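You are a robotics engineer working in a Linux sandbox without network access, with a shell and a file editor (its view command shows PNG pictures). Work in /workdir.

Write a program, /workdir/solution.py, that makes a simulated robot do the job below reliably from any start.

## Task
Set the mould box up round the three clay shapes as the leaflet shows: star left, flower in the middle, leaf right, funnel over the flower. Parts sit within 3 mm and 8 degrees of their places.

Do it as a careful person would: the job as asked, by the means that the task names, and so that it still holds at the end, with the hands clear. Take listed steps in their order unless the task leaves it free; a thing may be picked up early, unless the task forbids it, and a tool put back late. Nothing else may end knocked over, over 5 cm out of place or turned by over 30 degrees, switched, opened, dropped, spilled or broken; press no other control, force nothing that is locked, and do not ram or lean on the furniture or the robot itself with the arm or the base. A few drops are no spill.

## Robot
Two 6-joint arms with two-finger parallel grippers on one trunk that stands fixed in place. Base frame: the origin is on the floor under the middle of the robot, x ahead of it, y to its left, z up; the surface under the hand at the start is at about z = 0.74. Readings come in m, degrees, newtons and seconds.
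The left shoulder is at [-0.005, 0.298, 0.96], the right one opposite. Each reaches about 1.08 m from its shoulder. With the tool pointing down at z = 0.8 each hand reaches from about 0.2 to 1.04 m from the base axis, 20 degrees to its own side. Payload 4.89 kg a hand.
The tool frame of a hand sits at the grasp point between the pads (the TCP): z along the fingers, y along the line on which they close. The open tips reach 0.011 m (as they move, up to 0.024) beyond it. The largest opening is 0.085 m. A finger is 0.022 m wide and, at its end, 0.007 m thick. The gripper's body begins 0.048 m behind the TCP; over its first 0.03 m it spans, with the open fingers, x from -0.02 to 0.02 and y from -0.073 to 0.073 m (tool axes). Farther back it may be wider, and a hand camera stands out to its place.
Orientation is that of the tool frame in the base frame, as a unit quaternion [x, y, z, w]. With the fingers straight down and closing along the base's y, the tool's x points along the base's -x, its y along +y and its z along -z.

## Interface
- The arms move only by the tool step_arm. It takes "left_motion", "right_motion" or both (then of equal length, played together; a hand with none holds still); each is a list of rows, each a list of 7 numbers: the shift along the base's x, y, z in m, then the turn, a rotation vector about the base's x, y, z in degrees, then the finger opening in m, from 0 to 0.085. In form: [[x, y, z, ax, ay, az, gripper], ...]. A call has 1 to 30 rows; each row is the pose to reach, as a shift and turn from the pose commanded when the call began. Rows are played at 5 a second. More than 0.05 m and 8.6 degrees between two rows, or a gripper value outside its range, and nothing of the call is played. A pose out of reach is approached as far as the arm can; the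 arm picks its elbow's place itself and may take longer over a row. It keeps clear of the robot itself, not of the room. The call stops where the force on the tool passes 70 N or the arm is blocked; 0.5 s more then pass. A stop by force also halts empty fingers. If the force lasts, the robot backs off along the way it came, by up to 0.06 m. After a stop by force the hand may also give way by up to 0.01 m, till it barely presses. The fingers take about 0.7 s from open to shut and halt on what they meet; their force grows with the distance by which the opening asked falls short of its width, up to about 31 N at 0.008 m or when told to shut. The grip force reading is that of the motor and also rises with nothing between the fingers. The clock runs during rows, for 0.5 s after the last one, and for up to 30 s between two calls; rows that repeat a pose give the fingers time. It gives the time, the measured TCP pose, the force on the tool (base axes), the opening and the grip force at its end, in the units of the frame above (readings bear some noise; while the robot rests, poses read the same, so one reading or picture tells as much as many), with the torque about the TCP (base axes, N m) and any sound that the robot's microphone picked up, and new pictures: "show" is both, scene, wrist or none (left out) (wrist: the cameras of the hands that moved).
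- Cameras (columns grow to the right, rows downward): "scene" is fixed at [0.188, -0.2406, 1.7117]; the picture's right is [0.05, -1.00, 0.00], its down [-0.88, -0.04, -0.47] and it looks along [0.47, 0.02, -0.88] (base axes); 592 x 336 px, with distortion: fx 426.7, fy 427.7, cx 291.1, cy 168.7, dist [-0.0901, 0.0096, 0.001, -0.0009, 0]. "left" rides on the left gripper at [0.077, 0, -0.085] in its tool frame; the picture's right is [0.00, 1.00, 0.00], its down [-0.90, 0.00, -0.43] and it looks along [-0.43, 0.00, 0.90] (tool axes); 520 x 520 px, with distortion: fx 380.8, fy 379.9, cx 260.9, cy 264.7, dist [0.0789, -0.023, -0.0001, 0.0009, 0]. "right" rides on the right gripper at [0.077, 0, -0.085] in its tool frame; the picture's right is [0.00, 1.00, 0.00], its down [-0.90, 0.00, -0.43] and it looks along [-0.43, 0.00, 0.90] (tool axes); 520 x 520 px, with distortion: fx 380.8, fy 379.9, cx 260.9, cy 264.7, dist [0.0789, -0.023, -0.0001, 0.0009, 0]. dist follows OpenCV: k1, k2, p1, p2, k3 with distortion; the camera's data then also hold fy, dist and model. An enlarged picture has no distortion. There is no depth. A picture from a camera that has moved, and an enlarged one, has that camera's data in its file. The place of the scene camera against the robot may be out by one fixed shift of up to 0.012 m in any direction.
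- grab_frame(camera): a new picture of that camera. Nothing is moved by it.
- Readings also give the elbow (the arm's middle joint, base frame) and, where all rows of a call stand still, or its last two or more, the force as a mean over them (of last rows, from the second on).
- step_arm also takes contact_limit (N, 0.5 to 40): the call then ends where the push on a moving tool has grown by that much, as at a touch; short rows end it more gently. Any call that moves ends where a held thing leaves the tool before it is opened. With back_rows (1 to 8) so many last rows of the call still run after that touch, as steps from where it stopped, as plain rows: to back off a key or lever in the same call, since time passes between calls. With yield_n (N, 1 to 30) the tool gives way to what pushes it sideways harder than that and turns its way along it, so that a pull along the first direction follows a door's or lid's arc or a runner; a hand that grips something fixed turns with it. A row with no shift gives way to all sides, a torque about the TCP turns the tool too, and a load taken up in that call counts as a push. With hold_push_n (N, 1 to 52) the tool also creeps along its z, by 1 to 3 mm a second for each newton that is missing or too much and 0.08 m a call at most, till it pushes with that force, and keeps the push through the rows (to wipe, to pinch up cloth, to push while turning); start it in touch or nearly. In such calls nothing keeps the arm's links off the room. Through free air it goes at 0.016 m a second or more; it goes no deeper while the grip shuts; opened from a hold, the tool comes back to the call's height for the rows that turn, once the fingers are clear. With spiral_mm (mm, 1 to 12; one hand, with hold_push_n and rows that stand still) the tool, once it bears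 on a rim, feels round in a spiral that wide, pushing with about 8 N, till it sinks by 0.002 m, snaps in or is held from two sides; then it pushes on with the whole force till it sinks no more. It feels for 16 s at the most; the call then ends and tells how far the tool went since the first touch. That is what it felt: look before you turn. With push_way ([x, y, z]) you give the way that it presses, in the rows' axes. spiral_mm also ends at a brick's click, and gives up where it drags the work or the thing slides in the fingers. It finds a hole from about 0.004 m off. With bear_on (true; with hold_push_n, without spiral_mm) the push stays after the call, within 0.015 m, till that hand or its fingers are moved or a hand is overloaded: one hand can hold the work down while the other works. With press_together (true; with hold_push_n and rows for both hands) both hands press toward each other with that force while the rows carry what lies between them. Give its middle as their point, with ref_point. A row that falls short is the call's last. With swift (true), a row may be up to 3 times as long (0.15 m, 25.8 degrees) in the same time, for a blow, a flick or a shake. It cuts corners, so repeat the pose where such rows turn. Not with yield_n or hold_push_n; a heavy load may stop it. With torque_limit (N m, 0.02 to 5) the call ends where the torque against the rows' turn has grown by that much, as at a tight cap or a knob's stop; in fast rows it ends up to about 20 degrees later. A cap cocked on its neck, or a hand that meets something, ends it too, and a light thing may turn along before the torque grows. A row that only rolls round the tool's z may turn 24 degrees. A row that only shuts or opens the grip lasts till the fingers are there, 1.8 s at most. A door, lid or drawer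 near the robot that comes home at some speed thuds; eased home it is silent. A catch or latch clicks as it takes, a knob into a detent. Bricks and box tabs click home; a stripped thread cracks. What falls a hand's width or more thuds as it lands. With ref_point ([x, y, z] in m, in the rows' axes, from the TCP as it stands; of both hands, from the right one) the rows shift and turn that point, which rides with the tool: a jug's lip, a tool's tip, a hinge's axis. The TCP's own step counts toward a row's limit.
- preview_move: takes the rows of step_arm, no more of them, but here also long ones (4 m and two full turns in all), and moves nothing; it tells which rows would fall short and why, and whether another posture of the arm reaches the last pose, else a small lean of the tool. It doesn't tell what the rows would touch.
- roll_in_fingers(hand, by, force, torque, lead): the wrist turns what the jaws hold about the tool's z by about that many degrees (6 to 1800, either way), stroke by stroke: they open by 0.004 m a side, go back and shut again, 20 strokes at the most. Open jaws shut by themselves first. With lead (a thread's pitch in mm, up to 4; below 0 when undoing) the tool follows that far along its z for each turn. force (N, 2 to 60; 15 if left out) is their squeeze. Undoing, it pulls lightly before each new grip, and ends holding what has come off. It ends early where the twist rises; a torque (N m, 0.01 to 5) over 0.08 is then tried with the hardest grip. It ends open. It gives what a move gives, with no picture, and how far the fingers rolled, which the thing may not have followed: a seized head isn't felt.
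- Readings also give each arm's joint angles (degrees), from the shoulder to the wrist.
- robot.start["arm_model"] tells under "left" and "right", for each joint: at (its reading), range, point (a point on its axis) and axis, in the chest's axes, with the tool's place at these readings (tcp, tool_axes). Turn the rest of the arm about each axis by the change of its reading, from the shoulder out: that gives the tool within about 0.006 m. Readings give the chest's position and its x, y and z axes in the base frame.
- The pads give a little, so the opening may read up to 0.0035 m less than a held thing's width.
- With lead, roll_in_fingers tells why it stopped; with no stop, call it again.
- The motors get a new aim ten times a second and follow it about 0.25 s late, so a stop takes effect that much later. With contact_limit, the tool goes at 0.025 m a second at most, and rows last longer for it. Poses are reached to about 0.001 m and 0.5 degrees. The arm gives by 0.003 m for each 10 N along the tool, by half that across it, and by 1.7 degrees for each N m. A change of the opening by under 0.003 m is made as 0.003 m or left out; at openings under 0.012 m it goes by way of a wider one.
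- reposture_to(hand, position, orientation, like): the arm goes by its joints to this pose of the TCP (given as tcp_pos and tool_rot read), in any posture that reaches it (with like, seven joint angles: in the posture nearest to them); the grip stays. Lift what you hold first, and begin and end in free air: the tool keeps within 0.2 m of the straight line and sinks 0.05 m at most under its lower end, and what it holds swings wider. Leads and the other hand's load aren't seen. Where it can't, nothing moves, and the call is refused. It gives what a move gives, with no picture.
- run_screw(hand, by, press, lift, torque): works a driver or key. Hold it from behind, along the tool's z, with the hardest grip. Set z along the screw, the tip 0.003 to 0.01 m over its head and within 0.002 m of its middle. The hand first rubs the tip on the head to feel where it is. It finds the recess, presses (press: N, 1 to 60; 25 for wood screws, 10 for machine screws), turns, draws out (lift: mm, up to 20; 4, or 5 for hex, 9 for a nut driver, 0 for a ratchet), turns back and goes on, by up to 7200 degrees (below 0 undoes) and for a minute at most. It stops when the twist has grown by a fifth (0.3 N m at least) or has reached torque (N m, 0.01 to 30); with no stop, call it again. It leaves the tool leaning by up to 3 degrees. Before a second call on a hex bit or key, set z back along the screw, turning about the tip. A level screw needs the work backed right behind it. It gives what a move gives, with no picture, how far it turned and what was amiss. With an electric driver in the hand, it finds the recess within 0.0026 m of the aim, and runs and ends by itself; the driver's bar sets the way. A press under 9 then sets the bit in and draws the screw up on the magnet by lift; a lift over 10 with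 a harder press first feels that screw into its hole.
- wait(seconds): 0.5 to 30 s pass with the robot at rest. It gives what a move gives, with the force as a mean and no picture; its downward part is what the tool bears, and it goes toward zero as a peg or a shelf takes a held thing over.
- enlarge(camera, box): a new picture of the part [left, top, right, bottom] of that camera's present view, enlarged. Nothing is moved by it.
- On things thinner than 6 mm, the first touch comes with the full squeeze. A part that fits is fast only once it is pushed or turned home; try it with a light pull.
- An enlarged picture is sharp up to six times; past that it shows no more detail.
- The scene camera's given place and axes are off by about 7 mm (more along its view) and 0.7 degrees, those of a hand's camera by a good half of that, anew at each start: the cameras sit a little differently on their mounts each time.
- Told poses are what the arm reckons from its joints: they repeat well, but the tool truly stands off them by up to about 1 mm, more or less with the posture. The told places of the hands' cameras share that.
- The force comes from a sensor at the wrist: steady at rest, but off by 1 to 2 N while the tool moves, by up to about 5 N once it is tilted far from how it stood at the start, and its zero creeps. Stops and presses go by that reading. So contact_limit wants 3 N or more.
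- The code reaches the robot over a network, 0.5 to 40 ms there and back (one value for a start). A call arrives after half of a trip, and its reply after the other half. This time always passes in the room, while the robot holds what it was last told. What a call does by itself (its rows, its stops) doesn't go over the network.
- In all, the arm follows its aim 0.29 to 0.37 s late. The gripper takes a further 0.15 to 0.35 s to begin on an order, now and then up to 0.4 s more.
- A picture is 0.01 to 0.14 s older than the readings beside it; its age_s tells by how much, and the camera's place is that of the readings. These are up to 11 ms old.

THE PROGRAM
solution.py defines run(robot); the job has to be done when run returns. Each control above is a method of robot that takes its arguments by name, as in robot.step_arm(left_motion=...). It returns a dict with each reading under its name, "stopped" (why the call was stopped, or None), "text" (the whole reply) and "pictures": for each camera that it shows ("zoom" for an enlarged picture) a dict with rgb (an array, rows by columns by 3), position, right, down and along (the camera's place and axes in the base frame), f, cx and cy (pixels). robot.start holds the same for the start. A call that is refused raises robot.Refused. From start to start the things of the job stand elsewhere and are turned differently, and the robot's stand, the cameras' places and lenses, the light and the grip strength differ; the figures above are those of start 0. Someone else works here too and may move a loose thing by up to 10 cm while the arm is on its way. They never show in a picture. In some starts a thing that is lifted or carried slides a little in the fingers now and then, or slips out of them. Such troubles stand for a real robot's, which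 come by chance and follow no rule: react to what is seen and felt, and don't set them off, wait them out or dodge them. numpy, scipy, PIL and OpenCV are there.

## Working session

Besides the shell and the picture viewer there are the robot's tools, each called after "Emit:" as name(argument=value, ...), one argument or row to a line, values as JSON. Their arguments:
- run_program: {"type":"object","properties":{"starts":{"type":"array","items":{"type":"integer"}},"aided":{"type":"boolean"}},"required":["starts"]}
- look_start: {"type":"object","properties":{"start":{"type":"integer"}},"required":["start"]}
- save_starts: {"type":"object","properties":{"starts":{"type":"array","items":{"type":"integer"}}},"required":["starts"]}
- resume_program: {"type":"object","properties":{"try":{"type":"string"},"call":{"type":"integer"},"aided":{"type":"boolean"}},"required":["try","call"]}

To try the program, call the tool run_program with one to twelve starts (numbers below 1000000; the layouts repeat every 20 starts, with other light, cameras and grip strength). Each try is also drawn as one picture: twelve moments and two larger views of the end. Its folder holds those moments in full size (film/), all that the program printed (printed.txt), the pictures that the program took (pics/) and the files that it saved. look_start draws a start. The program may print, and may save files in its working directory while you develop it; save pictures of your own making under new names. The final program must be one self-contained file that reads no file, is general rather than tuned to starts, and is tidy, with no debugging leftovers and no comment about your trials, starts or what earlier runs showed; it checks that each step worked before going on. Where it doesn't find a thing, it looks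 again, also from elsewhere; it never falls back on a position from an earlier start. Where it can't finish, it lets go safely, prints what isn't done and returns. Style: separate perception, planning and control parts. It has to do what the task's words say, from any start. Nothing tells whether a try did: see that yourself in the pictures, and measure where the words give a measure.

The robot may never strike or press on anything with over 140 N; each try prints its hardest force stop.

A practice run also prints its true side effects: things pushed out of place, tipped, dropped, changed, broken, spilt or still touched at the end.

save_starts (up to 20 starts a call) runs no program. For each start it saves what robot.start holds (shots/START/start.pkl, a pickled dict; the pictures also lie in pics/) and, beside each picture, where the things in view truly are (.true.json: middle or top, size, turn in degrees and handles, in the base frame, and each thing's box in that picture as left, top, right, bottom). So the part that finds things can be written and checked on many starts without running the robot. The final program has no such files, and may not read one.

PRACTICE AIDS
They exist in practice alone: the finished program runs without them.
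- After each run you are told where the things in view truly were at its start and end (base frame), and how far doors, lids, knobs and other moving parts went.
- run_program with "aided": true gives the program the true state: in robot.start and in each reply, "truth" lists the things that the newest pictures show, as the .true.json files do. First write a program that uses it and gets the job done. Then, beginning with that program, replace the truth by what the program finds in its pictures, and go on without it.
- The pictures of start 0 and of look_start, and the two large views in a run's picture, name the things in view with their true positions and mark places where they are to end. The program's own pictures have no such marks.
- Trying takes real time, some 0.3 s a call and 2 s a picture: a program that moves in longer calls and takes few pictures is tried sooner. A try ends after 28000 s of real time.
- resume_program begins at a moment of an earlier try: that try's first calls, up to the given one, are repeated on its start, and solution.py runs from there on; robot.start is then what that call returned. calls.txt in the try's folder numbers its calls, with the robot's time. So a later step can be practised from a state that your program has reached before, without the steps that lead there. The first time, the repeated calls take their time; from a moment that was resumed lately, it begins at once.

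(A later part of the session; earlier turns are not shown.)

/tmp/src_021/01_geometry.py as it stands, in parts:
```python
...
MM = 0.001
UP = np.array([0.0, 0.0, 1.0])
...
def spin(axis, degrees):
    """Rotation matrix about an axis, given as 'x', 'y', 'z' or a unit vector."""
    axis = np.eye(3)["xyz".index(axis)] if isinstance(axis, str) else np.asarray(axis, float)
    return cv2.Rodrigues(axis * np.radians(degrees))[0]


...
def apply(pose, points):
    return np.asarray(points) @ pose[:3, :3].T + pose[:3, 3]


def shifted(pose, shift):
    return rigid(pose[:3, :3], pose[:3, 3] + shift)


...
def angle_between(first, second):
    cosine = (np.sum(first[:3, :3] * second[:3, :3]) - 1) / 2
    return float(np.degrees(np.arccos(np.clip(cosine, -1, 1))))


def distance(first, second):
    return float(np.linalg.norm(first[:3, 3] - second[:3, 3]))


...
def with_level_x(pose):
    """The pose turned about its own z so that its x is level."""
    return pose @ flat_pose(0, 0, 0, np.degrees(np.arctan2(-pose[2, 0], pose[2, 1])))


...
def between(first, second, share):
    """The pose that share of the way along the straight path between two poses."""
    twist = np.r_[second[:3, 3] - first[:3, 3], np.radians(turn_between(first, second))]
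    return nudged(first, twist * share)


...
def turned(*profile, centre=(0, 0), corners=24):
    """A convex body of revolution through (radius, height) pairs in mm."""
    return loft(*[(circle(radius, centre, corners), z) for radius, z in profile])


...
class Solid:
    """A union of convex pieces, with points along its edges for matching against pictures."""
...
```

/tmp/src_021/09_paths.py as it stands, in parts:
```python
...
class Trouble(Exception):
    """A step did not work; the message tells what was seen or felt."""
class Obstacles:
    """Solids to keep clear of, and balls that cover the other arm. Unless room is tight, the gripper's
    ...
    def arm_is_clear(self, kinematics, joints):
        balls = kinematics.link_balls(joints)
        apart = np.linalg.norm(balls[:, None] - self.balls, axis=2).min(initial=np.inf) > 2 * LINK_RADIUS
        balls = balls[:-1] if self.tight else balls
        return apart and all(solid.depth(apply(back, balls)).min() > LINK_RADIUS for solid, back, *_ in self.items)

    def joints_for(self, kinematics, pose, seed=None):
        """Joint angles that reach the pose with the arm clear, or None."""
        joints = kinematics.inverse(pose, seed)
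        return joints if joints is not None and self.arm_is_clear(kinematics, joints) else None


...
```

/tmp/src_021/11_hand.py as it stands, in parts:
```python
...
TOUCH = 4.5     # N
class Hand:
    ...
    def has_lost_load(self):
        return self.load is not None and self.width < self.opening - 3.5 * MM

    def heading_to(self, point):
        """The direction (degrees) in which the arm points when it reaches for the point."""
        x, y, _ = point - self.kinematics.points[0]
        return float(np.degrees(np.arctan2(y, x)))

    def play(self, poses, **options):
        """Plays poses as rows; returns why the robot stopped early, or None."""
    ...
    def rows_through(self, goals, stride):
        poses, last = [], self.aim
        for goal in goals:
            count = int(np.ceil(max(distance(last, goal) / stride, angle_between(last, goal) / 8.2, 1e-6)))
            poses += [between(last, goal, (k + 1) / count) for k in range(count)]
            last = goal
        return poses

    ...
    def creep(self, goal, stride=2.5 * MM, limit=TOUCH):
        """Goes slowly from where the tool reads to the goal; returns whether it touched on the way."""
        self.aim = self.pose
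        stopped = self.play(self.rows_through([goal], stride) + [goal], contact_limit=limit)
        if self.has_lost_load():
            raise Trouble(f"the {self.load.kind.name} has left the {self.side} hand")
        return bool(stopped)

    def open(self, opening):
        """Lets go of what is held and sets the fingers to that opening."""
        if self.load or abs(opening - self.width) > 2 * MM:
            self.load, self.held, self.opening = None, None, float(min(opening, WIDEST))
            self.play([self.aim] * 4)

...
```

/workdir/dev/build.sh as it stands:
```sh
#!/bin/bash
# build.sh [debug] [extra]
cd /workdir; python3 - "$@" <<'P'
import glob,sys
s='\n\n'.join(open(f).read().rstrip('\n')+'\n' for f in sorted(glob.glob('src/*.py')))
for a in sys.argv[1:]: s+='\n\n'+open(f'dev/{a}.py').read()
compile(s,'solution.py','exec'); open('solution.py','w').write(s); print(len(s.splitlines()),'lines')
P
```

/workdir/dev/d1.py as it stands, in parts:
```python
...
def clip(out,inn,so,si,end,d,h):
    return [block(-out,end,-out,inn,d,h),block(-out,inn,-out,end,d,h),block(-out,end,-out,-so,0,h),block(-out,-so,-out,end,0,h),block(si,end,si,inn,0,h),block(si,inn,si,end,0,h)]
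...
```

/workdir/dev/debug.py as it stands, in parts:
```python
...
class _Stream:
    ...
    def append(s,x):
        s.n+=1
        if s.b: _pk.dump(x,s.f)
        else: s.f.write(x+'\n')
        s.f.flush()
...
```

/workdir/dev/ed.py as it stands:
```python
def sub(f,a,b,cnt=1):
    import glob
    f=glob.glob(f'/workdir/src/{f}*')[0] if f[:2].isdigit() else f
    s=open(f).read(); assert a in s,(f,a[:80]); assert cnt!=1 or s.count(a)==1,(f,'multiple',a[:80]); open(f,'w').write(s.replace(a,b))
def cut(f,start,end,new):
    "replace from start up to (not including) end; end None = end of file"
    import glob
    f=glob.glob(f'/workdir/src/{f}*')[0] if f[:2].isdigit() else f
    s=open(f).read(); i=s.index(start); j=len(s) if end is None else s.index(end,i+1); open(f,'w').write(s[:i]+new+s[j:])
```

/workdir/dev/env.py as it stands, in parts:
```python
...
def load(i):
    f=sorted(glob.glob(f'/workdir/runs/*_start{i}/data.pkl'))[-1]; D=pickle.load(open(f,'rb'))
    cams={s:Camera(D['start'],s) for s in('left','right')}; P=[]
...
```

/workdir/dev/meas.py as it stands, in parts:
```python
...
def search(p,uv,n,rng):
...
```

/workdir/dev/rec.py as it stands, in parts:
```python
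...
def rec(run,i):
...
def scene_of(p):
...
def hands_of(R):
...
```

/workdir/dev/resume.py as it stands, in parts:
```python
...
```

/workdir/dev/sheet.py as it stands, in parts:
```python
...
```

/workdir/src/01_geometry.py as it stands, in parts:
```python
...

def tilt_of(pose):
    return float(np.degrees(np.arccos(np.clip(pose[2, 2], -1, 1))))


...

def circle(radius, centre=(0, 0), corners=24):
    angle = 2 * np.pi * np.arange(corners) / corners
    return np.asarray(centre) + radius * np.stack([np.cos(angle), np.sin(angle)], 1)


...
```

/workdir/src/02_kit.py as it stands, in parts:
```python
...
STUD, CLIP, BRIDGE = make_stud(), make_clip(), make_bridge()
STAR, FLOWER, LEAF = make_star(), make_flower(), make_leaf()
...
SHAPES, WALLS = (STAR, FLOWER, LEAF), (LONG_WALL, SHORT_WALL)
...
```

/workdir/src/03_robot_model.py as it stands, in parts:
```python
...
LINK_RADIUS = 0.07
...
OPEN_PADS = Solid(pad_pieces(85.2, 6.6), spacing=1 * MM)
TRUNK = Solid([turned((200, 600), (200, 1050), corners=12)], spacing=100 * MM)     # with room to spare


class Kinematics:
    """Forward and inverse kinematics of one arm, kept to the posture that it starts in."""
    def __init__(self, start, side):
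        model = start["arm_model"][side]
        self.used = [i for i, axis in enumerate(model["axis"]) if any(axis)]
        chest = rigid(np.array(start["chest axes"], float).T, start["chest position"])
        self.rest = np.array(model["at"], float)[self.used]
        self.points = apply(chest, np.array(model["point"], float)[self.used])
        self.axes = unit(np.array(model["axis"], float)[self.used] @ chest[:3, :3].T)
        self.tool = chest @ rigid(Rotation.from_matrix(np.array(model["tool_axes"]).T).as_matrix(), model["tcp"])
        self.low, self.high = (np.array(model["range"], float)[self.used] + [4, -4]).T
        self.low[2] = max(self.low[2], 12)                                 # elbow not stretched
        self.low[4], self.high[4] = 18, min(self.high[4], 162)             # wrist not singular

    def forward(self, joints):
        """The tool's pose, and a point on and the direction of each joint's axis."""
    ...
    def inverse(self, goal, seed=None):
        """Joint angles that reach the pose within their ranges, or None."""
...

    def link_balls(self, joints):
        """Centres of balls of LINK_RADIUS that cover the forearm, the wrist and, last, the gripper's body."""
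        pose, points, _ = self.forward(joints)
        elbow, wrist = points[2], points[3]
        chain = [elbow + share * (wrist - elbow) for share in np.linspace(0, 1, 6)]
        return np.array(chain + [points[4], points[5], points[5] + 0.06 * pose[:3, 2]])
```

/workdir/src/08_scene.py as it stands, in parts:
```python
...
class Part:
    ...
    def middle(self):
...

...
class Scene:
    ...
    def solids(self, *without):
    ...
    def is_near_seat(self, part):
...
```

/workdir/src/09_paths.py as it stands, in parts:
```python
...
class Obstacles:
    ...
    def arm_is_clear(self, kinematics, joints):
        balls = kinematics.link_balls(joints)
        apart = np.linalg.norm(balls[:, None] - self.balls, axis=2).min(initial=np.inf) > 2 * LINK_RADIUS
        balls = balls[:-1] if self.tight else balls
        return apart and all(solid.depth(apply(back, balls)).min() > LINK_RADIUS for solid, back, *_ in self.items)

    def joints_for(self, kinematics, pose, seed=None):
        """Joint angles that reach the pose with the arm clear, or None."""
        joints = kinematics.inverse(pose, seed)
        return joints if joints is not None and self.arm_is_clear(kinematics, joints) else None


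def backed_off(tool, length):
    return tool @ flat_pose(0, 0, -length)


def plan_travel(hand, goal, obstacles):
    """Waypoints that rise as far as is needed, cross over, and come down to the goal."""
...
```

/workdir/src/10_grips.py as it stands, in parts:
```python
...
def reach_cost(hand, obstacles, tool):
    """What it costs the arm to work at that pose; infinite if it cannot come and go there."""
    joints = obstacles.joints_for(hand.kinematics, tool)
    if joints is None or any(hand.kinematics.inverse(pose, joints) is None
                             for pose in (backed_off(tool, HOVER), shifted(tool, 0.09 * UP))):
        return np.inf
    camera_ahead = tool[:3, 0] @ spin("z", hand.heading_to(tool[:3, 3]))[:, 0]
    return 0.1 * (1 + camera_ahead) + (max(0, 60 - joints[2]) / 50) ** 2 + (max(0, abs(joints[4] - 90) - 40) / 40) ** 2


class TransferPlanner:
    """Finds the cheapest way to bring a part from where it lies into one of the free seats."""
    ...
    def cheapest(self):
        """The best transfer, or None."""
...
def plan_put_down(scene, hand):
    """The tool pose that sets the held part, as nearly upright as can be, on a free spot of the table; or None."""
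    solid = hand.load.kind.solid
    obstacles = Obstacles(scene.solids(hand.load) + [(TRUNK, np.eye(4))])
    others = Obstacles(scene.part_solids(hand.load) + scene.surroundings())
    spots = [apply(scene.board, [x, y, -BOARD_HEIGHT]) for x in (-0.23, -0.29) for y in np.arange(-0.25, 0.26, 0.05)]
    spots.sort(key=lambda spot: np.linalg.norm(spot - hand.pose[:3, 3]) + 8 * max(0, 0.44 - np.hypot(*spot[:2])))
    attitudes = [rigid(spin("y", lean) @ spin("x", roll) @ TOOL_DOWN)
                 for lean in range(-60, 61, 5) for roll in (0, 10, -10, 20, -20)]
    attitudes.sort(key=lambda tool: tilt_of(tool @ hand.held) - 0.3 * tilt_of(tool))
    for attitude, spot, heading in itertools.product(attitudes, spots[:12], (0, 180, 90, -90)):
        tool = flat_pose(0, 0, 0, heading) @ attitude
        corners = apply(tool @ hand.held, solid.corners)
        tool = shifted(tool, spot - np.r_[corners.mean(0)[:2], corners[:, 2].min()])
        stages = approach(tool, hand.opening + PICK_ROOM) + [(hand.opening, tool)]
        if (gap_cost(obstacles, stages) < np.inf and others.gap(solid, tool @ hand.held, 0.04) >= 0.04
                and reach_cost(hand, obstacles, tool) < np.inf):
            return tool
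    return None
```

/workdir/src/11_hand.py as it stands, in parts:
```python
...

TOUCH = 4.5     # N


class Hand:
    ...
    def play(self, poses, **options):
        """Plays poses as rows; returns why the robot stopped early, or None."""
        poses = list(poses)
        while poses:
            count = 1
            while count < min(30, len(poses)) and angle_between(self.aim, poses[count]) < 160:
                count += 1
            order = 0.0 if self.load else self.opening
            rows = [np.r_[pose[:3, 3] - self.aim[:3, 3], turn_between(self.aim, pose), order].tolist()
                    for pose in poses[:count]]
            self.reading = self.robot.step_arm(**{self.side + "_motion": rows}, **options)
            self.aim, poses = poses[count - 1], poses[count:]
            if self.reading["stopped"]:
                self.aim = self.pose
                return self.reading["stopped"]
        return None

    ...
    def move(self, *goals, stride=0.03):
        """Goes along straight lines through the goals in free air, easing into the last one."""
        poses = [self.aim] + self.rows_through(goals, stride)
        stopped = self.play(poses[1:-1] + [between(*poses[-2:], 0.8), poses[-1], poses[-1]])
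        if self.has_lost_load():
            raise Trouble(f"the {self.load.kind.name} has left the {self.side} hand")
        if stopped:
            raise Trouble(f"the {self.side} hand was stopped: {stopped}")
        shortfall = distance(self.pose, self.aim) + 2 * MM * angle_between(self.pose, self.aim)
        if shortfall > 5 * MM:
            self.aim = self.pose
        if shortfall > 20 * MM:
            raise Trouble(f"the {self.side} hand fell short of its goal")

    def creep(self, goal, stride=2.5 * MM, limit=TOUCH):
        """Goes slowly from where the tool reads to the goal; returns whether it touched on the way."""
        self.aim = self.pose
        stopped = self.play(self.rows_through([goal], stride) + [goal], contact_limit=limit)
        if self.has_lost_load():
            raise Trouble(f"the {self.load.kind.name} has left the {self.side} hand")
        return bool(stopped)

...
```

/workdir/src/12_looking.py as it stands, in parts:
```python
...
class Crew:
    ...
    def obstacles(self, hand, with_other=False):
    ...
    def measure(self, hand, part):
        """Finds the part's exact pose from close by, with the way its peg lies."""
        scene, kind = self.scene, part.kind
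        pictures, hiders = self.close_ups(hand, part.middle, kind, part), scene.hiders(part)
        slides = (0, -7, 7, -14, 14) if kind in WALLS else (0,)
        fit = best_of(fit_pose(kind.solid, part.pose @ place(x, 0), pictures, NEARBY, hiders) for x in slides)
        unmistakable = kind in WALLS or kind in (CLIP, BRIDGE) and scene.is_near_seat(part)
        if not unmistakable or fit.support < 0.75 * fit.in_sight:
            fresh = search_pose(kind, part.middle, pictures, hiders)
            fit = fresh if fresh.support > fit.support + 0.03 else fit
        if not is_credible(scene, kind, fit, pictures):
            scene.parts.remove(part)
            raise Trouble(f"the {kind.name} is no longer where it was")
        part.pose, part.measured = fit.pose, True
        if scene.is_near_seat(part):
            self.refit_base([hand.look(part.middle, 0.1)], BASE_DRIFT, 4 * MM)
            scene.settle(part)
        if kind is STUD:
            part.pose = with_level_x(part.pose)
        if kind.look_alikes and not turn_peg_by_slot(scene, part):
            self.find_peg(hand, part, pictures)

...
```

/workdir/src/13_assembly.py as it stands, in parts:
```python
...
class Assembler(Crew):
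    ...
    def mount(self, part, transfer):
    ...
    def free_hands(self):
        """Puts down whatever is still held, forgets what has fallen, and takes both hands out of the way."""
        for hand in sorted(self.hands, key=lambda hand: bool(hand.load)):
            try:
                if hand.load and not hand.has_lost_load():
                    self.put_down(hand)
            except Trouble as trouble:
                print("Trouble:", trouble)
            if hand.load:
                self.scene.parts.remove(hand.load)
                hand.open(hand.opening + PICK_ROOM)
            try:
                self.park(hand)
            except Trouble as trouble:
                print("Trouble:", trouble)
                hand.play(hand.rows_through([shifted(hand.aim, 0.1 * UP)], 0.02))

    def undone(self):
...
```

```bash
cd /workdir/dev; export PYTHONPATH=.:$PYTHONPATH; cat > /tmp/c8.py <<'E'
from env import *
import re
out,st=pickle.load(open('/workdir/runs/022_start65/probe.pkl','rb'))
K={s:Kinematics(st,s) for s in('left','right')}
print(collections.Counter(re.sub(r'[\d.]+','N',t)[:110] for _,_,t in out).most_common(8))
for side,js,t in out:
    m=re.search(r"row (\d+): ([^;)]*)",t)
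    if m:
        n=int(m[1]); j=js[n-1]; k=K[side]; pose,pts,ax=k.forward(j); b=k.link_balls(j)
        r=np.linalg.norm((b-pts[0])[:,:2],axis=1)
        print(side[0],n,m[2][-22:],j.round(),'r',(r[4:]*1e3).round(),'z',(b[5:,2]*1e3).round(),'r0',(np.linalg.norm(b[5:,:2],axis=1).min()*1e3).round())
E
timeout 300 python3 /tmp/c8.py | cut -c1-330 | head -60
```

```text
[('every row is in reach', 586), ('left hand would fall short: row N, N (row N: the arm would meet the other arm; short by N m and N degrees; no ', 9), ('right hand would fall short: row N (row N: the arm would meet the other arm; short by N m and N degrees; no cl', 6), ('left hand would fall short: row N (row N: the arm would m
l 29  meet the robot's body [ 12. -36. 140.  75. 118. 151.] r [ 57. 132. 188. 197. 162.] z [1207. 1207. 1081. 1035.] r0 307.0
l 29 uld meet the other arm [ 66.  35.  99. 139.  92.  68.] r [472. 528. 545. 650. 655.] z [1036. 1036.  946.  886.] r0 191.0
l 29 uld meet the other arm [ 65.  56.  26.  17.  95. 143.] r [664. 741. 753. 704. 650.] z [1249. 1249. 1117. 1092.] r0 303.0
l 30 uld meet the other arm [ 66.  17.  80. 102.  84. 156.] r [434. 512. 529. 636. 642.] z [1318. 1318. 1226. 1167.] r0 181.0
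l 30 uld meet the other arm [ 66.  23.  99. 139. 115.  82.] r [432. 498. 516. 627. 640.] z [1145. 1145. 1088. 1036.] r0 167.0
l 22  meet the robot's body [-66. -54. 143.  72.  74. -36.] r [ 29.  50. 143. 199. 204.] z [1214. 1214. 1092. 1037.] r0 458.0
l 29 uld meet the other arm [ 69.  75.  27.  13. 105. 144.] r [718. 794. 805. 707. 648.] z [987. 987. 886. 885.] r0 295.0
l 30 uld meet the other arm [ 79.  28. 106. 164. 142.   5.] r [424. 480. 498. 600. 615.] z [1061. 1061. 1056. 1024.] r0 80.0
l 27  meet the robot's body [-58. -55. 146.  93.  83. -49.] r [ 36.  44. 141. 208. 216.] z [1197. 1197. 1103. 1043.] r0 433.0
l 25 uld meet the other arm [ 67.  32.  92.  75. 138.  71.] r [488. 553. 569. 571. 538.] z [1100. 1100.  980.  954.] r0 211.0
l 29  meet the robot's body [ 58.  28. 147. 183. 127. 129.] r [227. 233. 269. 350. 350.] z [943. 943. 876. 829.] r0 166.0
l 30  meet the robot's body [  43.   40.  142.  213.   53. -100.] r [261. 258. 291. 431. 470.] z [895. 895. 879. 839.] r0 207.0
l 27  meet the robot's body [-10. -12. 135. 142. 150.  40.] r [175. 241. 275. 355. 361.] z [1161. 1161. 1144. 1115.] r0 460.0
l 29 uld meet the other arm [ 64.  48.  90. 134. 134. -81.] r [527. 580. 595. 679. 674.] z [956. 956. 879. 836.] r0 254.0
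l 29 uld meet the other arm [ 65.  28.  87. 116.  88. -32.] r [483. 554. 570. 670. 671.] z [1170. 1170. 1072. 1012.] r0 220.0
l 29 uld meet the other arm [ 65.  14.  93. 129.  92. 161.] r [401. 476. 495. 620. 641.] z [1256. 1256. 1199. 1143.] r0 152.0
l 30 uld meet the other arm [ 64.  46.  89. 139. 113.  34.] r [527. 583. 598. 696. 697.] z [979. 979. 896. 841.] r0 254.0
l 28  meet the robot's body [ 47.  26. 119.  82. 108.  50.] r [366. 410. 432. 384. 329.] z [1019. 1020.  888.  862.] r0 245.0
l 29 uld meet the other arm [ 69.  29.  92. 141. 130.  73.] r [476. 543. 559. 667. 679.] z [1127. 1127. 1089. 1046.] r0 187.0
l 28 uld meet the other arm [62. 44. 71. 82. 91. 92.] r [582. 653. 666. 695. 663.] z [1098. 1098.  960.  909.] r0 329.0
l 28 uld meet the other arm [ 62.  25.  87. 114.  88. 101.] r [470. 543. 559. 659. 661.] z [1195. 1195. 1097. 1037.] r0 232.0
l 28  meet the robot's body [-41. -37. 147.  59.  45.  21.] r [ 40. 113. 175. 238. 263.] z [1163. 1163. 1041. 1015.] r0 410.0
l 29 uld meet the other arm [ 66.  39.  98. 112. 134. 102.] r [482. 536. 552. 601. 580.] z [1009. 1009.  902.  862.] r0 200.0
l 29  meet the robot's body [  36.   27.  141.  175.   37. -103.] r [261. 277. 308. 439. 468.] z [954. 954. 907. 871.] r0 224.0
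l 30 uld meet the other arm [ 74.  32. 100. 197. 145.  50.] r [460. 519. 536. 614. 642.] z [1060. 1060. 1127. 1113.] r0 137.0
l 28  meet the robot's body [ 63.  47. 129. 239. 115. 139.] r [333. 338. 363. 473. 517.] z [856. 856. 903. 879.] r0 109.0
l 28 uld meet the other arm [61. 45. 55. 77. 82. 80.] r [610. 688. 700. 755. 733.] z [1188. 1188. 1057. 1003.] r0 371.0
l 24  meet the robot's body [-73. -55. 127.  61.  96. -54.] r [ 52.  24. 136. 161. 149.] z [1326. 1326. 1210. 1151.] r0 446.0
l 29 uld meet the other arm [ 68.  24.  76.  93.  98. 118.] r [483. 560. 576. 659. 650.] z [1278. 1278. 1167. 1108.] r0 207.0
l 26 uld meet the other arm [ 66.  31.  82.  76. 152. 112.] r [509. 581. 596. 632. 614.] z [1166. 1166. 1067. 1045.] r0 238.0
l 28 uld meet the other arm [ 61.  36.  73.  85.  88. 107.] r [548. 622. 636. 686. 662.] z [1173. 1173. 1041.  986.] r0 310.0
r 28 uld meet the other arm [ 67.  35.  94. 145. 106. -49.] r [487. 547. 564. 678. 691.] z [1062. 1062.  996.  940.] r0 205.0
r 17  meet the robot's body [-111.  -23.  133.   62.   82.  -86.] r [129. 203. 243. 246. 219.] z [1217. 1217. 1077. 1037.] r0 612.0
r 26  meet the robot's body [ 42. -43. 150.  91. 137. -67.] r [ 11.  84. 158. 173. 151.] z [1157. 1157. 1064. 1024.] r0 266.0
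r 30  meet the robot's body [ 25.  24. 134.  68. 151.  57.] r [290. 320. 347. 276. 243.] z [987. 987. 887. 887.] r0 337.0
r 30  meet the robot's body [ 78.  30. 121. 170. 125. -47.] r [364. 402. 424. 529. 541.] z [985. 985. 940. 894.] r0 14.0
r 26  meet the robot's body [-32.  32. 153. 149. 148. -78.] r [199. 192. 234. 247. 224.] z [929. 929. 828. 803.] r0 504.0
r 28  meet the robot's body [-19.  -9. 140.  80. 103. -48.] r [171. 230. 267. 244. 197.] z [1123. 1123.  984.  947.] r0 459.0
r 26  meet the robot's body [-83. -18. 131.  55.  72.  -6.] r [158. 230. 266. 261. 239.] z [1211. 1211. 1076. 1045.] r0 608.0
r 29 uld meet the other arm [ 65.  43.  69. 106. 105. 163.] r [581. 654. 668. 751. 743.] z [1124. 1124. 1017.  960.] r0 313.0
r 26  meet the robot's body [-80.   4. 130.  54.  76.  -7.] r [257. 314. 341. 284. 248.] z [1114. 1114.  998.  988.] r0 624.0
r 30 uld meet the other arm [ 65.  39.  85. 101.  83. -58.] r [527. 592. 607. 662. 641.] z [1070. 1070.  939.  884.] r0 258.0
r 24  meet the robot's body [-42. -52. 140. 115.  98. -27.] r [ 20.  60. 146. 228. 247.] z [1235. 1235. 1190. 1137.] r0 409.0
r 19  meet the robot's body [ -79.   -6.  138.   75.   96. -119.] r [186. 245. 279. 249. 203.] z [1121. 1121.  983.  950.] r0 598.0
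r 23  meet the robot's body [-41. -52. 121.  76.  85. -82.] r [ 43.  32. 138. 202. 211.] z [1363. 1363. 1277. 1218.] r0 380.0
r 28  meet the robot's body [ 35.  50. 144. 247.  87.  71.] r [250. 231. 267. 396. 443.] z [852. 852. 872. 836.] r0 247.0
r 29 uld meet the other arm [ 68.  37.  76.  65. 121.  41.] r [544. 616. 630. 624. 583.] z [1145. 1145. 1013.  979.] r0 263.0
r 30 uld meet the other arm [ 65.  44.  84.  72. 116.  65.] r [544. 606. 621. 595. 547.] z [1024. 1024.  891.  861.] r0 250.0
r 28  meet the robot's body [ 41.  49.  83.  75. 151.  58.] r [556. 614. 629. 629. 603.] z [976. 976. 865. 849.] r0 441.0
r 27  meet the robot's body [ 47.  21.  87.  91. 151.  79.] r [450. 524. 541. 607. 596.] z [1236. 1236. 1160. 1132.] r0 326.0
r 30 uld meet the other arm [ 68.  13.  80.  35. 112. 170.] r [408. 487. 505. 470. 420.] z [1352. 1352. 1218. 1189.] r0 145.0
r 28 uld meet the other arm [ 67.  13.  80.  71. 115.  19.] r [407. 485. 503. 553. 529.] z [1354. 1354. 1233. 1182.] r0 149.0
r 26 uld meet the other arm [ 70.  35.  68.  49. 146. -13.] r [549. 625. 640. 640. 610.] z [1218. 1218. 1104. 1084.] r0 262.0
r 30 uld meet the other arm [ 67.  59.  42.  51. 112.   7.] r [672. 749. 760. 749. 704.] z [1107. 1107.  970.  934.] r0 364.0
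r 30  meet the robot's body [ 54.  51. 113. 240. 152.  29.] r [419. 440. 460. 513. 538.] z [849. 849. 934. 927.] r0 211.0
r 25 uld meet the other arm [ 63.  37.  93.  92. 133. -44.] r [497. 557. 573. 597. 567.] z [1052. 1052.  934.  898.] r0 238.0
r 18  meet the robot's body [  4. -25. 134.  55. 131. -18.] r [115. 190. 232. 201. 155.] z [1221. 1221. 1095. 1068.] r0 365.0
r 23  meet the robot's body [-31. -10. 141.  79.  71.  51.] r [162. 220. 258. 266. 247.] z [1119. 1119.  982.  947.] r0 452.0
r 29 uld meet the other arm [ 69.  24. 105. 146. 116. 152.] r [417. 477. 496. 605. 617.] z [1096. 1096. 1038.  986.] r0 127.0
```

```bash
cd /workdir/dev; export PYTHONPATH=.:$PYTHONPATH; cat > /tmp/c9.py <<'E'
from rec import *
import re
out,st=pickle.load(open('/workdir/runs/022_start65/probe.pkl','rb'))
K={s:Kinematics(st,s) for s in('left','right')}
def seg(p,a,b):
    t=np.clip((p-a)@(b-a)/((b-a)@(b-a)),0,1); return np.linalg.norm(p-a-t[:,None]*(b-a),axis=1)
def feats(k,j):
    pose,pts,ax=k.forward(j); b=k.link_balls(j); hand=np.vstack([b[5:],apply(pose,[[.075,0,-.1],[0,0,-.02]])])
    off=pts[1]-pts[0]
    return np.array([seg(hand,pts[0]-.3*UP,pts[0]+.02*UP).min(), seg(hand[1:],pts[1],pts[2]+off).min(), seg(hand[3:],pts[2],pts[3]).min(), seg(np.vstack([b,hand]),np.array([0,0,.5]),np.array([0,0,.95])).min(),j[0]])*[1e3,1e3,1e3,1e3,1]
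ok=[];bad=[]
for side,js,t in out:
    m=re.search(r"row (\d+): ([^;)]*)",t); n=int(m[1]) if m else 31
    ok+=[feats(K[side],j) for j in js[:n-1][::-1][:12]]
    if m and 'body' in m[2]: bad.append(np.r_[feats(K[side],js[n-1]),js[n-1][1:]])
ok=np.array(ok); np.set_printoptions(suppress=True,linewidth=200)
print(np.array(bad).round()); print('ok percentiles'); print(np.percentile(ok,[0,.5,1,2,5,10],axis=0).round())
used=[]
for st_ in (56,57,58,59,60,61,62,63,64,65):
    R=rec('021',st_); hs={h.side:h.kinematics for h in hands_of(R)}
    for p in R['P']:
        j=hs[p.o['side']].inverse(p.tool)
        if j is not None: used.append(np.r_[feats(hs[p.o['side']],j),j[2],j[4]])
used=np.array(used); print('used'); print(np.percentile(used,[0,.5,1,2,5,95,99,100],axis=0).round())
E
timeout 550 python3 /tmp/c9.py; cd ..; grep -h -A1 "TEXT.*would meet" runs/013_start3/log.txt runs/016_start36/log.txt runs/017_start4[45]/log.txt runs/018_start5[35]/log.txt | grep TROUBLE | cut -c1-120
```

```text
[[ 128.  167.  180.  373.   12.  -36.  140.   75.  118.  151.]
 [ 160.  102.  198.  292.  -66.  -54.  143.   72.   74.  -36.]
 [ 157.  143.  180.  303.  -58.  -55.  146.   93.   83.  -49.]
 [ 233.  213.  165.  166.   58.   28.  147.  183.  127.  129.]
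 [ 258.  240.  247.  207.   43.   40.  142.  213.   53. -100.]
 [ 301.  277.  125.  506.  -10.  -12.  135.  142.  150.   40.]
 [ 274.  290.  197.  190.   47.   26.  119.   82.  108.   50.]
 [ 215.  151.  261.  377.  -41.  -37.  147.   59.   45.   21.]
 [ 277.  249.  270.  207.   36.   27.  141.  175.   37. -103.]
 [ 338.  305.  186.  109.   63.   47.  129.  239.  115.  139.]
 [ 176.  156.  154.  269.  -73.  -55.  127.   61.   96.  -54.]
 [ 185.  116.  193.  498. -111.  -23.  133.   62.   82.  -86.]
 [ 141.  196.   88.  321.   42.  -43.  150.   91.  137.  -67.]
 [ 201.  217.  127.  339.   25.   24.  134.   68.  151.   57.]
 [ 402.  336.   98.   38.   78.   30.  121.  170.  125.  -47.]
 [ 192.  179.   91.  504.  -32.   32.  153.  149.  148.  -78.]
 [ 149.  145.  141.  433.  -19.   -9.  140.   80.  103.  -48.]
 [ 229.  132.  207.  508.  -83.  -18.  131.   55.   72.   -6.]
 [ 222.  127.  199.  572.  -80.    4.  130.   54.   76.   -7.]
 [ 225.  231.  159.  382.  -42.  -52.  140.  115.   98.  -27.]
 [ 159.  125.  197.  546.  -79.   -6.  138.   75.   96. -119.]
 [ 282.  253.  185.  385.  -41.  -52.  121.   76.   85.  -82.]
 [ 231.  231.  231.  247.   35.   50.  144.  247.   87.   71.]
 [ 544.  392.  128.  441.   41.   49.   83.   75.  151.   58.]
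 [ 577.  392.  128.  434.   47.   21.   87.   91.  151.   79.]
 [ 440.  353.  106.  211.   54.   51.  113.  240.  152.   29.]
 [ 130.  203.   94.  442.    4.  -25.  134.   55.  131.  -18.]
 [ 237.  143.  255.  401.  -31.  -10.  141.   79.   71.   51.]
 [ 206.  117.  196.  424.  -70.  -32.  135.   65.   78.  -18.]
 [ 442.  324.  130.  272.   62.   22.   84.   25.  144.   84.]
 [ 241.  152.  259.  292.   -7.  -34.  144.   80.   64.   40.]
 [ 216.  142.  244.  329.  -54.  -53.  135.   72.   79. -144.]
 [ 301.  271.  103.  242.   43.   12.  136.  200.  154.  -95.]
 [ 173.  124.  213.  400.  -51.  -41.  133.   67.   91. -128.]
 [ 143.  114.  167.  470. -101.  -26.  130.   52.   98.  -90.]
 [ 167.  163.  218.  175.   39.   -9.  155.  145.   96.   97.]]
ok percentiles
[[ 124.  110.   41.   64. -107.]
 [ 164.  142.   74.  172.  -85.]
 [ 178.  154.   81.  201.  -77.]
 [ 194.  168.   91.  233.  -66.]
 [ 220.  197.  109.  277.  -53.]
 [ 247.  225.  132.  323.  -39.]]
used
[[142. 137. 113. 232. -55.  13.  26.]
 [182. 169. 143. 354. -37.  30.  46.]
 [225. 211. 147. 368. -18.  34.  50.]
 [273. 250. 157. 389. -12.  44.  65.]
 [352. 311. 167. 435.  -5.  53.  81.]
 [722. 392. 230. 618.  34. 127.  99.]
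 [765. 392. 254. 643.  43. 147. 105.]
 [792. 392. 291. 676.  53. 160. 135.]]
[1235s cpu127] TROUBLE in advance/mount/insert/travel the right hand fell short of its goal
```

```bash
cd /workdir/dev; export PYTHONPATH=.:$PYTHONPATH; cat > /tmp/e5.py <<'E'
from ed import *
sub('01','''def circle(radius''','''def gap_to_segment(points, start, end):
    """The least distance of the points from the straight piece between start and end."""
    shares = np.clip((points - start) @ (end - start) / np.sum((end - start) ** 2), 0, 1)
    return np.linalg.norm(points - start - shares[:, None] * (end - start), axis=1).min()


def circle(radius''')
sub('03','''TRUNK = Solid([turned((200, 600), (200, 1050), corners=12)], spacing=100 * MM)     # with room to spare
''','')
sub('03','''        self.low[4], self.high[4] = 18, min(self.high[4], 162)             # wrist not singular
''','''        self.low[4], self.high[4] = 18, min(self.high[4], 162)             # wrist not singular
        self.missed = []                                                   # poses that the arm fell short of
''')
sub('03','''    def link_balls(self, joints):''','''    def spare_room(self, joints):
        """How much nearer the wrist and the hand may come to the forearm, upper arm, mount and trunk."""
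        pose, (mount, shoulder, elbow, *wrist), _ = self.forward(joints)
        hand = np.vstack([wrist, apply(pose, [(0, 0, -0.08), (0.075, 0, -0.1), (0, 0, -0.02)])])
        return min(gap_to_segment(hand[3:], elbow, wrist[0]) - 0.135,
                   gap_to_segment(hand[1:], shoulder, shoulder + elbow - mount) - 0.16,
                   gap_to_segment(hand, mount, mount - 0.3 * UP) - 0.24,
                   gap_to_segment(hand, 0.5 * UP, mount[2] * UP) - 0.27)

    def link_balls(self, joints):''')
cut('09','    def joints_for(','def backed_off','''    def joints_for(self, kinematics, pose, seed=None):
        """Joint angles that reach the pose with the arm clear, or None. A pose on the way, which comes
        with a seed, may be a little more cramped than one to work at."""
        if seed is None and any(apart(pose, missed) < 0.04 for missed in kinematics.missed):
            return None
        joints = kinematics.inverse(pose, seed)
        roomy = joints is not None and kinematics.spare_room(joints) > (0 if seed is None else -0.04)
        return joints if roomy and self.arm_is_clear(kinematics, joints) else None


''')
sub('09','''        apart = np.linalg.norm(balls[:, None] - self.balls, axis=2).min(initial=np.inf) > 2 * LINK_RADIUS
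        balls = balls[:-1] if self.tight else balls
        return apart and all(''','''        if np.linalg.norm(balls[:, None] - self.balls, axis=2).min(initial=np.inf) < 2 * LINK_RADIUS:
            return False
        balls = balls[:-1] if self.tight else balls
        return all(''')
sub('01','''def tilt_of(pose):''','''def apart(first, second):
    """The distance between two poses, with 2 mm added for each degree."""
    return distance(first, second) + 2 * MM * angle_between(first, second)


def tilt_of(pose):''')
sub('10','''Obstacles(scene.solids(hand.load) + [(TRUNK, np.eye(4))])''','''Obstacles(scene.solids(hand.load))''')
sub('11','''TOUCH = 4.5     # N
''','''TOUCH = 4.5     # N
FELL_SHORT = "it fell short of its goal"
''')
sub('11','''            if self.reading["stopped"]:
                self.aim = self.pose
                return self.reading["stopped"]
''','''            if self.reading["stopped"] or apart(self.pose, self.aim) > 20 * MM:
                self.aim = self.pose
                return self.reading["stopped"] or FELL_SHORT
''')
cut('11','''        """Goes along straight lines through''','    def creep(','''        """Goes along straight lines through the goals in free air, easing into the last one; comes back
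        the same way if the arm cannot get there."""
        poses = [self.aim] + self.rows_through(goals, stride)
        stopped = self.play(poses[1:-1] + [between(*poses[-2:], 0.8), poses[-1], poses[-1]])
        if stopped == FELL_SHORT:
            self.kinematics.missed.append(poses[-1])
            passed = np.argmin([apart(self.pose, pose) for pose in poses])
            self.play(self.rows_through(poses[:max(passed, 1)][::-1], stride))
        if self.has_lost_load():
            raise Trouble(f"the {self.load.kind.name} has left the {self.side} hand")
        if stopped:
            raise Trouble(f"the {self.side} hand was stopped: {stopped}")
        if apart(self.pose, self.aim) > 5 * MM:
            self.aim = self.pose

''')
sub('13','''                hand.play(hand.rows_through([shifted(hand.aim, 0.1 * UP)], 0.02))
''','''                outward = spin("z", hand.heading_to(hand.aim[:3, 3]))[:, 0]
                hand.creep(shifted(hand.aim, 0.05 * outward + 0.06 * UP), 5 * MM, 2 * TOUCH)
''')
E
python3 /tmp/e5.py; grep -n "apart\b" ../src/*.py | cut -c1-140; cat > /tmp/c10.py <<'E'
from rec import *
import re
out,st=pickle.load(open('/workdir/runs/022_start65/probe.pkl','rb'))
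K={s:Kinematics(st,s) for s in('left','right')}
bad=[]
for side,js,t in out:
    m=re.search(r"row (\d+): ([^;)]*)",t)
    if m and 'body' in m[2]: bad.append(K[side].spare_room(js[int(m[1])-1]))
print('bad',np.sort(np.array(bad)*1e3).round())
for st_ in (56,58,60,63,65):
    R=rec('021',st_); hs={h.side:h for h in hands_of(R)}
    print(st_,'rest',[round(h.kinematics.spare_room(h.kinematics.inverse(h.rest))*1e3) for h in hs.values()],[round(h.kinematics.spare_room(h.joints)*1e3) for h in hs.values()],end=' ')
    for p in R['P']:
        k=hs[p.o['side']].kinematics; j=k.inverse(p.tool)
        if j is not None and k.spare_room(j)<0: print(p.o['where'].split('/')[-1],round(k.spare_room(j)*1e3),end='; ')
    print()
E
timeout 500 python3 /tmp/c10.py; grep -n "TEXT" ../runs/021_start65/log.txt | head -1 | cut -c1-60; awk '$2>476 && $2<485' ../runs/021_start65/calls.txt
```

```text
../src/01_geometry.py:58:def apart(first, second):
../src/02_kit.py:39:    """Points 1 mm apart over a line or a face, given by a value or a (low, high) pair per axis."""
../src/07_colours.py:132:    """Points where the pictures agree on a part's colour, apart from the known (solid, pose) pairs."""
../src/09_paths.py:57:        if seed is None and any(apart(pose, missed) < 0.04 for missed in kinematics.missed):
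../src/11_hand.py:52:            if self.reading["stopped"] or apart(self.pose, self.aim) > 20 * MM:
../src/11_hand.py:72:            passed = np.argmin([apart(self.pose, pose) for pose in poses])
../src/11_hand.py:78:        if apart(self.pose, self.aim) > 5 * MM:
../src/12_looking.py:135:        """Looks for the missing parts among those on the mould, where colours cannot tell them apart."""
bad [-241. -161. -110. -104. -100.  -97.  -95.  -91.  -88.  -81.  -80.  -73.  -69.  -63.  -63.  -61.  -59.  -51.  -48.  -47.  -43.  -39.  -33.  -32.  -28.  -23.  -18.  -17.  -10.   -9.   -8.   -7.   -6.
   -5.   -1.   50.]
56 rest [33, 33] [73, 51] find_peg -77; 
58 rest [33, 33] [78, 43] measure -2; measure 0; find_peg -12; find_peg -70; find_peg -75; find_peg -67; 
60 rest [33, 33] [78, 38] find_peg -8; 
63 rest [33, 33] [60, 66] measure -6; measure -10; take -16; find_peg -89; take -38; 
65 rest [33, 33] [69, 50] measure -15; measure -8; take -14; find_peg -93; 
166:[479s cpu74] TEXT right hand out of reach, approached as
193 477.2 s step_arm
194 477.2 s enlarge
195 478.6 s step_arm
196 479.5 s step_arm
197 480.3 s step_arm
198 482.6 s step_arm
199 483.5 s step_arm
200 484.4 s step_arm
```

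```bash
cd /workdir/dev; export PYTHONPATH=.:$PYTHONPATH; cat > /tmp/e6.py <<'E'
from ed import *
sub('09','''(0 if seed is None else -0.04)''','''(0 if seed is None else -0.045)''')
sub('10','''    if joints is None or any(hand.kinematics.inverse(pose, joints) is None
''','''    if joints is None or any(obstacles.joints_for(hand.kinematics, pose, joints) is None
''')
E
python3 /tmp/e6.py; cat > r2.py <<'E'
from rec import *
import sys,time
res={}
for run,st in [('021',s) for s in (56,57,58,59,60,61,62,63,64,65)]+[('018',s) for s in (47,48,53,54,55)]:
    R=rec(run,st); hs=hands_of(R); p=[p for p in R['P'] if p.o['where'].startswith('advance/measure')][0]; sc=scene_of(p)
    for i,q in enumerate(sc.parts):
        if q.kind in (STUD,STAR,FLOWER,LEAF) and q.middle[0]<.5:
            if q.kind is STUD: q.pose=with_level_x(q.pose)
            t=time.time(); r=TransferPlanner(sc,q,hs).cheapest()
            res[st,i]=(q.kind.name,(q.middle*1e3).round().tolist(),r and round(float(r.cost),1),r and r.picker.side[0]+r.placer.side[0],round(time.time()-t))
    del R
pickle.dump(res,open(sys.argv[1],'wb'))
E
(SRC=/tmp/src_021 timeout 560 python3 r2.py /tmp/old.pkl &  timeout 560 python3 r2.py /tmp/new.pkl; wait); python3 - <<'E'
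import pickle
a,b=(pickle.load(open(f'/tmp/{n}.pkl','rb')) for n in('old','new'))
print(len(a),sum(v[4] for v in a.values()),sum(v[4] for v in b.values()))
for k in a:
    if a[k][2:4]!=b[k][2:4] or a[k][2] is None: print(k,a[k],b[k][2:])
E
```

```text
26 106 122
(63, 11) ('star', [451.0, -175.0, 753.0], 4.8, 'll', 0) (5.7, 'rr', 1)
```

```bash
cd /workdir; grep -B14 -m1 "sits 6.0" runs/021_start58/log.txt | cut -c1-150; grep -B12 -m1 "sits 4.1" runs/020_start52/log.txt | cut -c1-150; grep -B7 -m1 "shut to 0.0" runs/021_start58/log.txt | cut -c1-150; for s in 60 62 64; do grep -B3 -m1 "has left" runs/021_start$s/log.txt | cut -c1-150; done
```

```text
[633s cpu72] done insert call 314
[633s cpu72]    fit 256 base pics [115] sup 0.79/1.00 n793 d [0.  0.2 0.3] [-0.   0.   0.1]
[633s cpu72]    fit 257 base pics [115] sup 0.79/1.00 n793 d [0.  0.2 0.3] [-0.   0.   0.1]
[633s cpu72]    fit 258 short wall pics [116] sup 0.98/1.00 n143 d [-4.1 -0.9  2.7] [-0.  0. -0.]
[633s cpu72]    fit 259 short wall pics [116] sup 0.96/1.00 n137 d [-0.3  0.1  0.7] [-0.1 -0.5 -0.1]
[633s cpu72]    fit 260 short wall pics [116] sup 0.97/1.00 n144 d [ 0.  0. -0.] [-0.   0.1 -0.1]
[644s cpu72]    fit 261 short wall pics [117, 118] sup 0.94/1.00 n255 d [ 0.4 -0.3 -0.5] [-0.3 -0.4 -0.2]
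[644s cpu73]    fit 262 short wall pics [117, 118] sup 0.83/1.00 n238 d [ 0.5 -0.2 -0.7] [-0.3  0.7 -0.2]
[644s cpu73]    fit 263 short wall pics [117, 118] sup 0.95/1.00 n221 d [-1.2 -0.3 -1.1] [-0.4 -0.2 -0.1]
[644s cpu73]    fit 264 short wall pics [117, 118] sup 0.82/1.00 n234 d [ 6.8 -0.2 -1.1] [-0.3 -0.4 -0.2]
[644s cpu73]    fit 265 short wall pics [117, 118] sup 0.89/1.00 n256 d [-7.7 -0.3 -1. ] [-0.4 -1.5 -0.1]
[644s cpu73]    fit 266 base pics [119] sup 0.86/1.00 n864 d [-0.3 -0.2 -0.3] [-0.   0.  -0.1]
[644s cpu73]    fit 267 base pics [119] sup 0.86/1.00 n864 d [-0.3 -0.2 -0.3] [-0.   0.  -0.1]
[644s cpu73] measured right short wall [634.4 -10.6 786.9] [634.5 -10.8 760.9] t0.4 y0.0
[644s cpu73] TROUBLE in advance/mount/confirm the short wall sits 6.0 mm and 0 degrees off its place
[2073s cpu106]    fit 650 base pics [230] sup 0.68/1.00 n748 d [-0.1 -0.1 -0.1] [-0. -0.  0.]
[2073s cpu106]    fit 651 short wall pics [231] sup 0.91/1.00 n108 d [ 4.1 -1.2  7. ] [ 0. -0.  0.]
[2073s cpu106]    fit 652 short wall pics [231] sup 0.96/1.00 n101 d [ 0.5 -0.2  1.7] [-0.1 -0.3  0.2]
[2073s cpu106]    fit 653 short wall pics [231] sup 0.92/1.00 n108 d [ 0.  -0.1  0. ] [-0.1 -0.1  0.2]
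[2085s cpu107]    fit 654 short wall pics [232, 233] sup 0.91/1.00 n248 d [ 0.3  0.1 -0.6] [-0.3 -0.3  0.2]
[2085s cpu107]    fit 655 short wall pics [232, 233] sup 0.95/1.00 n221 d [ 5.   0.2 -3.4] [-0.   4.2  0.2]
[2085s cpu107]    fit 656 short wall pics [232, 233] sup 0.86/1.00 n208 d [ 1.1  0.1 -1.9] [-0.4 -2.5  0.2]
[2085s cpu107]    fit 657 short wall pics [232, 233] sup 0.66/1.00 n210 d [ 1.3  0.6 -3.5] [0.8 1.1 0.2]
[2085s cpu107]    fit 658 short wall pics [232, 233] sup 0.86/1.00 n189 d [-3.2  1.4 -3.6] [2.6 1.1 0.2]
[2085s cpu107]    fit 659 base pics [234] sup 0.82/1.00 n895 d [ 0.4  0.3 -0. ] [ 0.  0. -0.]
[2085s cpu107]    fit 660 base pics [234] sup 0.82/1.00 n895 d [0.4 0.3 0. ] [ 0.  0. -0.]
[2085s cpu107] measured left short wall [676.  -98.3 783.7] [674.1 -98.4 757.7] t4.2 y0.1
[2085s cpu107] TROUBLE in advance/mount/confirm the short wall sits 4.1 mm and 4 degrees off its place
[312s cpu55] done mount call 148
[312s cpu56] PLAN star cost 1.3 right->right w 30/30 gripcost 1.1 tilt 1/0 seat 0 tcp [ 0.   0.  26.7]
[318s cpu57]    fit 115 star pics [58] sup 0.85/1.00 n212 d [-1.9 -0.9  3.9] [ 0.  0. -0.]
[318s cpu57]    fit 116 star pics [58] sup 0.85/1.00 n212 d [ 0.1  0.1 -0.1] [ 0.1  0.2 -0.1]
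[318s cpu57]    fit 117 star pics [58] sup 0.85/1.00 n212 d [-0.  0. -0.] [ 0.1  0.3 -0.1]
[320s cpu57]   creep  err [-0.32  0.52  0.21] 0.44 F [0.6 0.  0.6] call 152
[322s cpu57]   creep  err [ 0.22 -0.27 -0.29] 0.27 F [0.  0.5 0.7] call 153
[326s cpu57] TROUBLE in advance/mount/take/shut_on the fingers shut to 0.0 mm on a star of 30.2 mm
[445s cpu61]   creep  err [ 0.09 -0.04  0.31] 0.33 F [ 0.4 -0.1  1.5] call 221
[447s cpu61]  shut 6.0 vs 6.0
[451s cpu61] STOPPED stopped in row 5 (right hand): the held thing left the tool; the commanded pose is now the measured one call 224
[451s cpu61] TROUBLE in advance/mount/insert/travel the long wall has left the right hand
[674s cpu70]   creep  err [ 0.54 -0.   -0.26] 0.12 F [0.2 0.7 1.5] call 308
[676s cpu70]  shut 5.9 vs 6.0
[677s cpu70] STOPPED stopped in row 7 (left hand): the held thing left the tool; the commanded pose is now the measured one call 310
[677s cpu70] TROUBLE in advance/mount the short wall has left the left hand
[468s cpu58]   creep  err [ 0.41 -0.15  0.24] 0.31 F [ 0.   0.4 -0.2] call 210
[470s cpu58]  shut 6.0 vs 6.0
[471s cpu58] STOPPED stopped in row 7 (right hand): the held thing left the tool; the commanded pose is now the measured one call 212
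[471s cpu58] TROUBLE in advance/mount the long wall has left the right hand
```

```bash
cd /workdir/dev; export PYTHONPATH=.:$PYTHONPATH; cat > /tmp/e7.py <<'E'
from ed import *
sub('12','''        slides = (0, -7, 7, -14, 14) if kind in WALLS else (0,)
''','''        near_seat = scene.is_near_seat(part)
        slides = (0, -7, 7, -14, 14) if kind in WALLS and not near_seat else (0,)
''')
sub('12','''kind in (CLIP, BRIDGE) and scene.is_near_seat(part)
''','''kind in (CLIP, BRIDGE) and near_seat
''')
E
python3 /tmp/e7.py; cd ..; sed -i "s/^_FROM,_CALL=.*/_FROM,_CALL='021_start65',195/" dev/resume.py; dev/build.sh debug resume
```

```text
2432 lines
```

Emit:
resume_program(
  try="021_start65",
  call=195,
  aided=true,
)

```text
start 65: the program ran to its end; ended at 1131 s after 350 calls; force stops 0; side effects: none; picture: runs/023_start65/film.png
truly, at the start (base frame, m): cream clay star middle [0.513, -0.23, 0.765], turned -90.0 degrees; brown clay flower middle [0.565, -0.38, 0.763], turned -151.0 degrees; grey clay leaf middle [0.513, -0.17, 0.765], turned -90.0 degrees; pink key stud middle [0.487, -0.136, 0.764], turned 102.0 degrees; pink key stud middle [0.461, -0.075, 0.752], turned 25.0 degrees; long blue wall middle [0.533, 0.19, 0.781], turned -90.0 degrees; long blue wall middle [0.643, 0.19, 0.781], turned -90.0 degrees; short blue wall middle [0.698, 0.19, 0.781], turned -90.0 degrees; short blue wall middle [0.588, 0.19, 0.781], turned -90.0 degrees; orange corner clip middle [0.734, -0.229, 0.761], turned 86.0 degrees; orange corner clip middle [0.59, -0.223, 0.761], turned -169.0 degrees; orange corner clip middle [0.749, 0.079, 0.761], turned -114.0 degrees; orange corner clip middle [0.665, -0.204, 0.761], turned -153.0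 degrees; white funnel bridge middle [0.653, -0.332, 0.773], turned 149.0 degrees; yellow t-shirt middle [0.617, -0.525, 0.775], its own corners (two of the hem, then the upper outer ends) [[0.537, -0.52, 0.742], [0.612, -0.502, 0.741], [0.634, -0.623, 0.741], [0.556, -0.452, 0.743]], the middle of its top edge [0.709, -0.577, 0.742], 17% lying open; black mould base middle [0.628, -0.03, 0.763], turned -90.0 degrees
truly, at the end (base frame, m): cream clay star middle [0.628, 0.013, 0.775], turned -91.0 degrees; brown clay flower middle [0.628, -0.029, 0.775], turned -90.0 degrees; grey clay leaf middle [0.628, -0.071, 0.775], turned -90.0 degrees; pink key stud middle [0.655, -0.008, 0.776], turned 133.0 degrees; pink key stud middle [0.602, -0.051, 0.776], turned -87.0 degrees; long blue wall middle [0.669, -0.029, 0.788], turned -90.0 degrees; long blue wall middle [0.588, -0.03, 0.788], turned -90.0 degrees; short blue wall middle [0.628, -0.098, 0.788], turned -180.0 degrees; short blue wall middle [0.628, 0.038, 0.788], turned -180.0 degrees; orange corner clip middle [0.661, -0.09, 0.811], turned 90.0 degrees; orange corner clip middle [0.596, -0.09, 0.811], turned 0.0 degrees; orange corner clip middle [0.595, 0.03, 0.811], turned -89.0 degrees; orange corner clip middle [0.661, 0.031, 0.811], turned -180.0 degrees; white funnel bridge middle [0.629, -0.03, 0.827], turned -90.0 degrees; black mould base middle [0.628, -0.03, 0.763], turned -90.0 degrees; mould parts board middle [0.618, -0.03, 0.753], turned -90.0 degrees
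Trouble: the right hand was stopped: it fell short of its goal
Trouble: the right hand was stopped: it fell short of its goal
The leaf is in place.
The star is in place.
The flower is in place.
The long wall is in place.
The long wall is in place.
The short wall is in place.
The short wall is in place.
The clip is in place.
The clip is in place.
The clip is in place.
The clip is in place.
The bridge is in place.
The mould box is set up.
```

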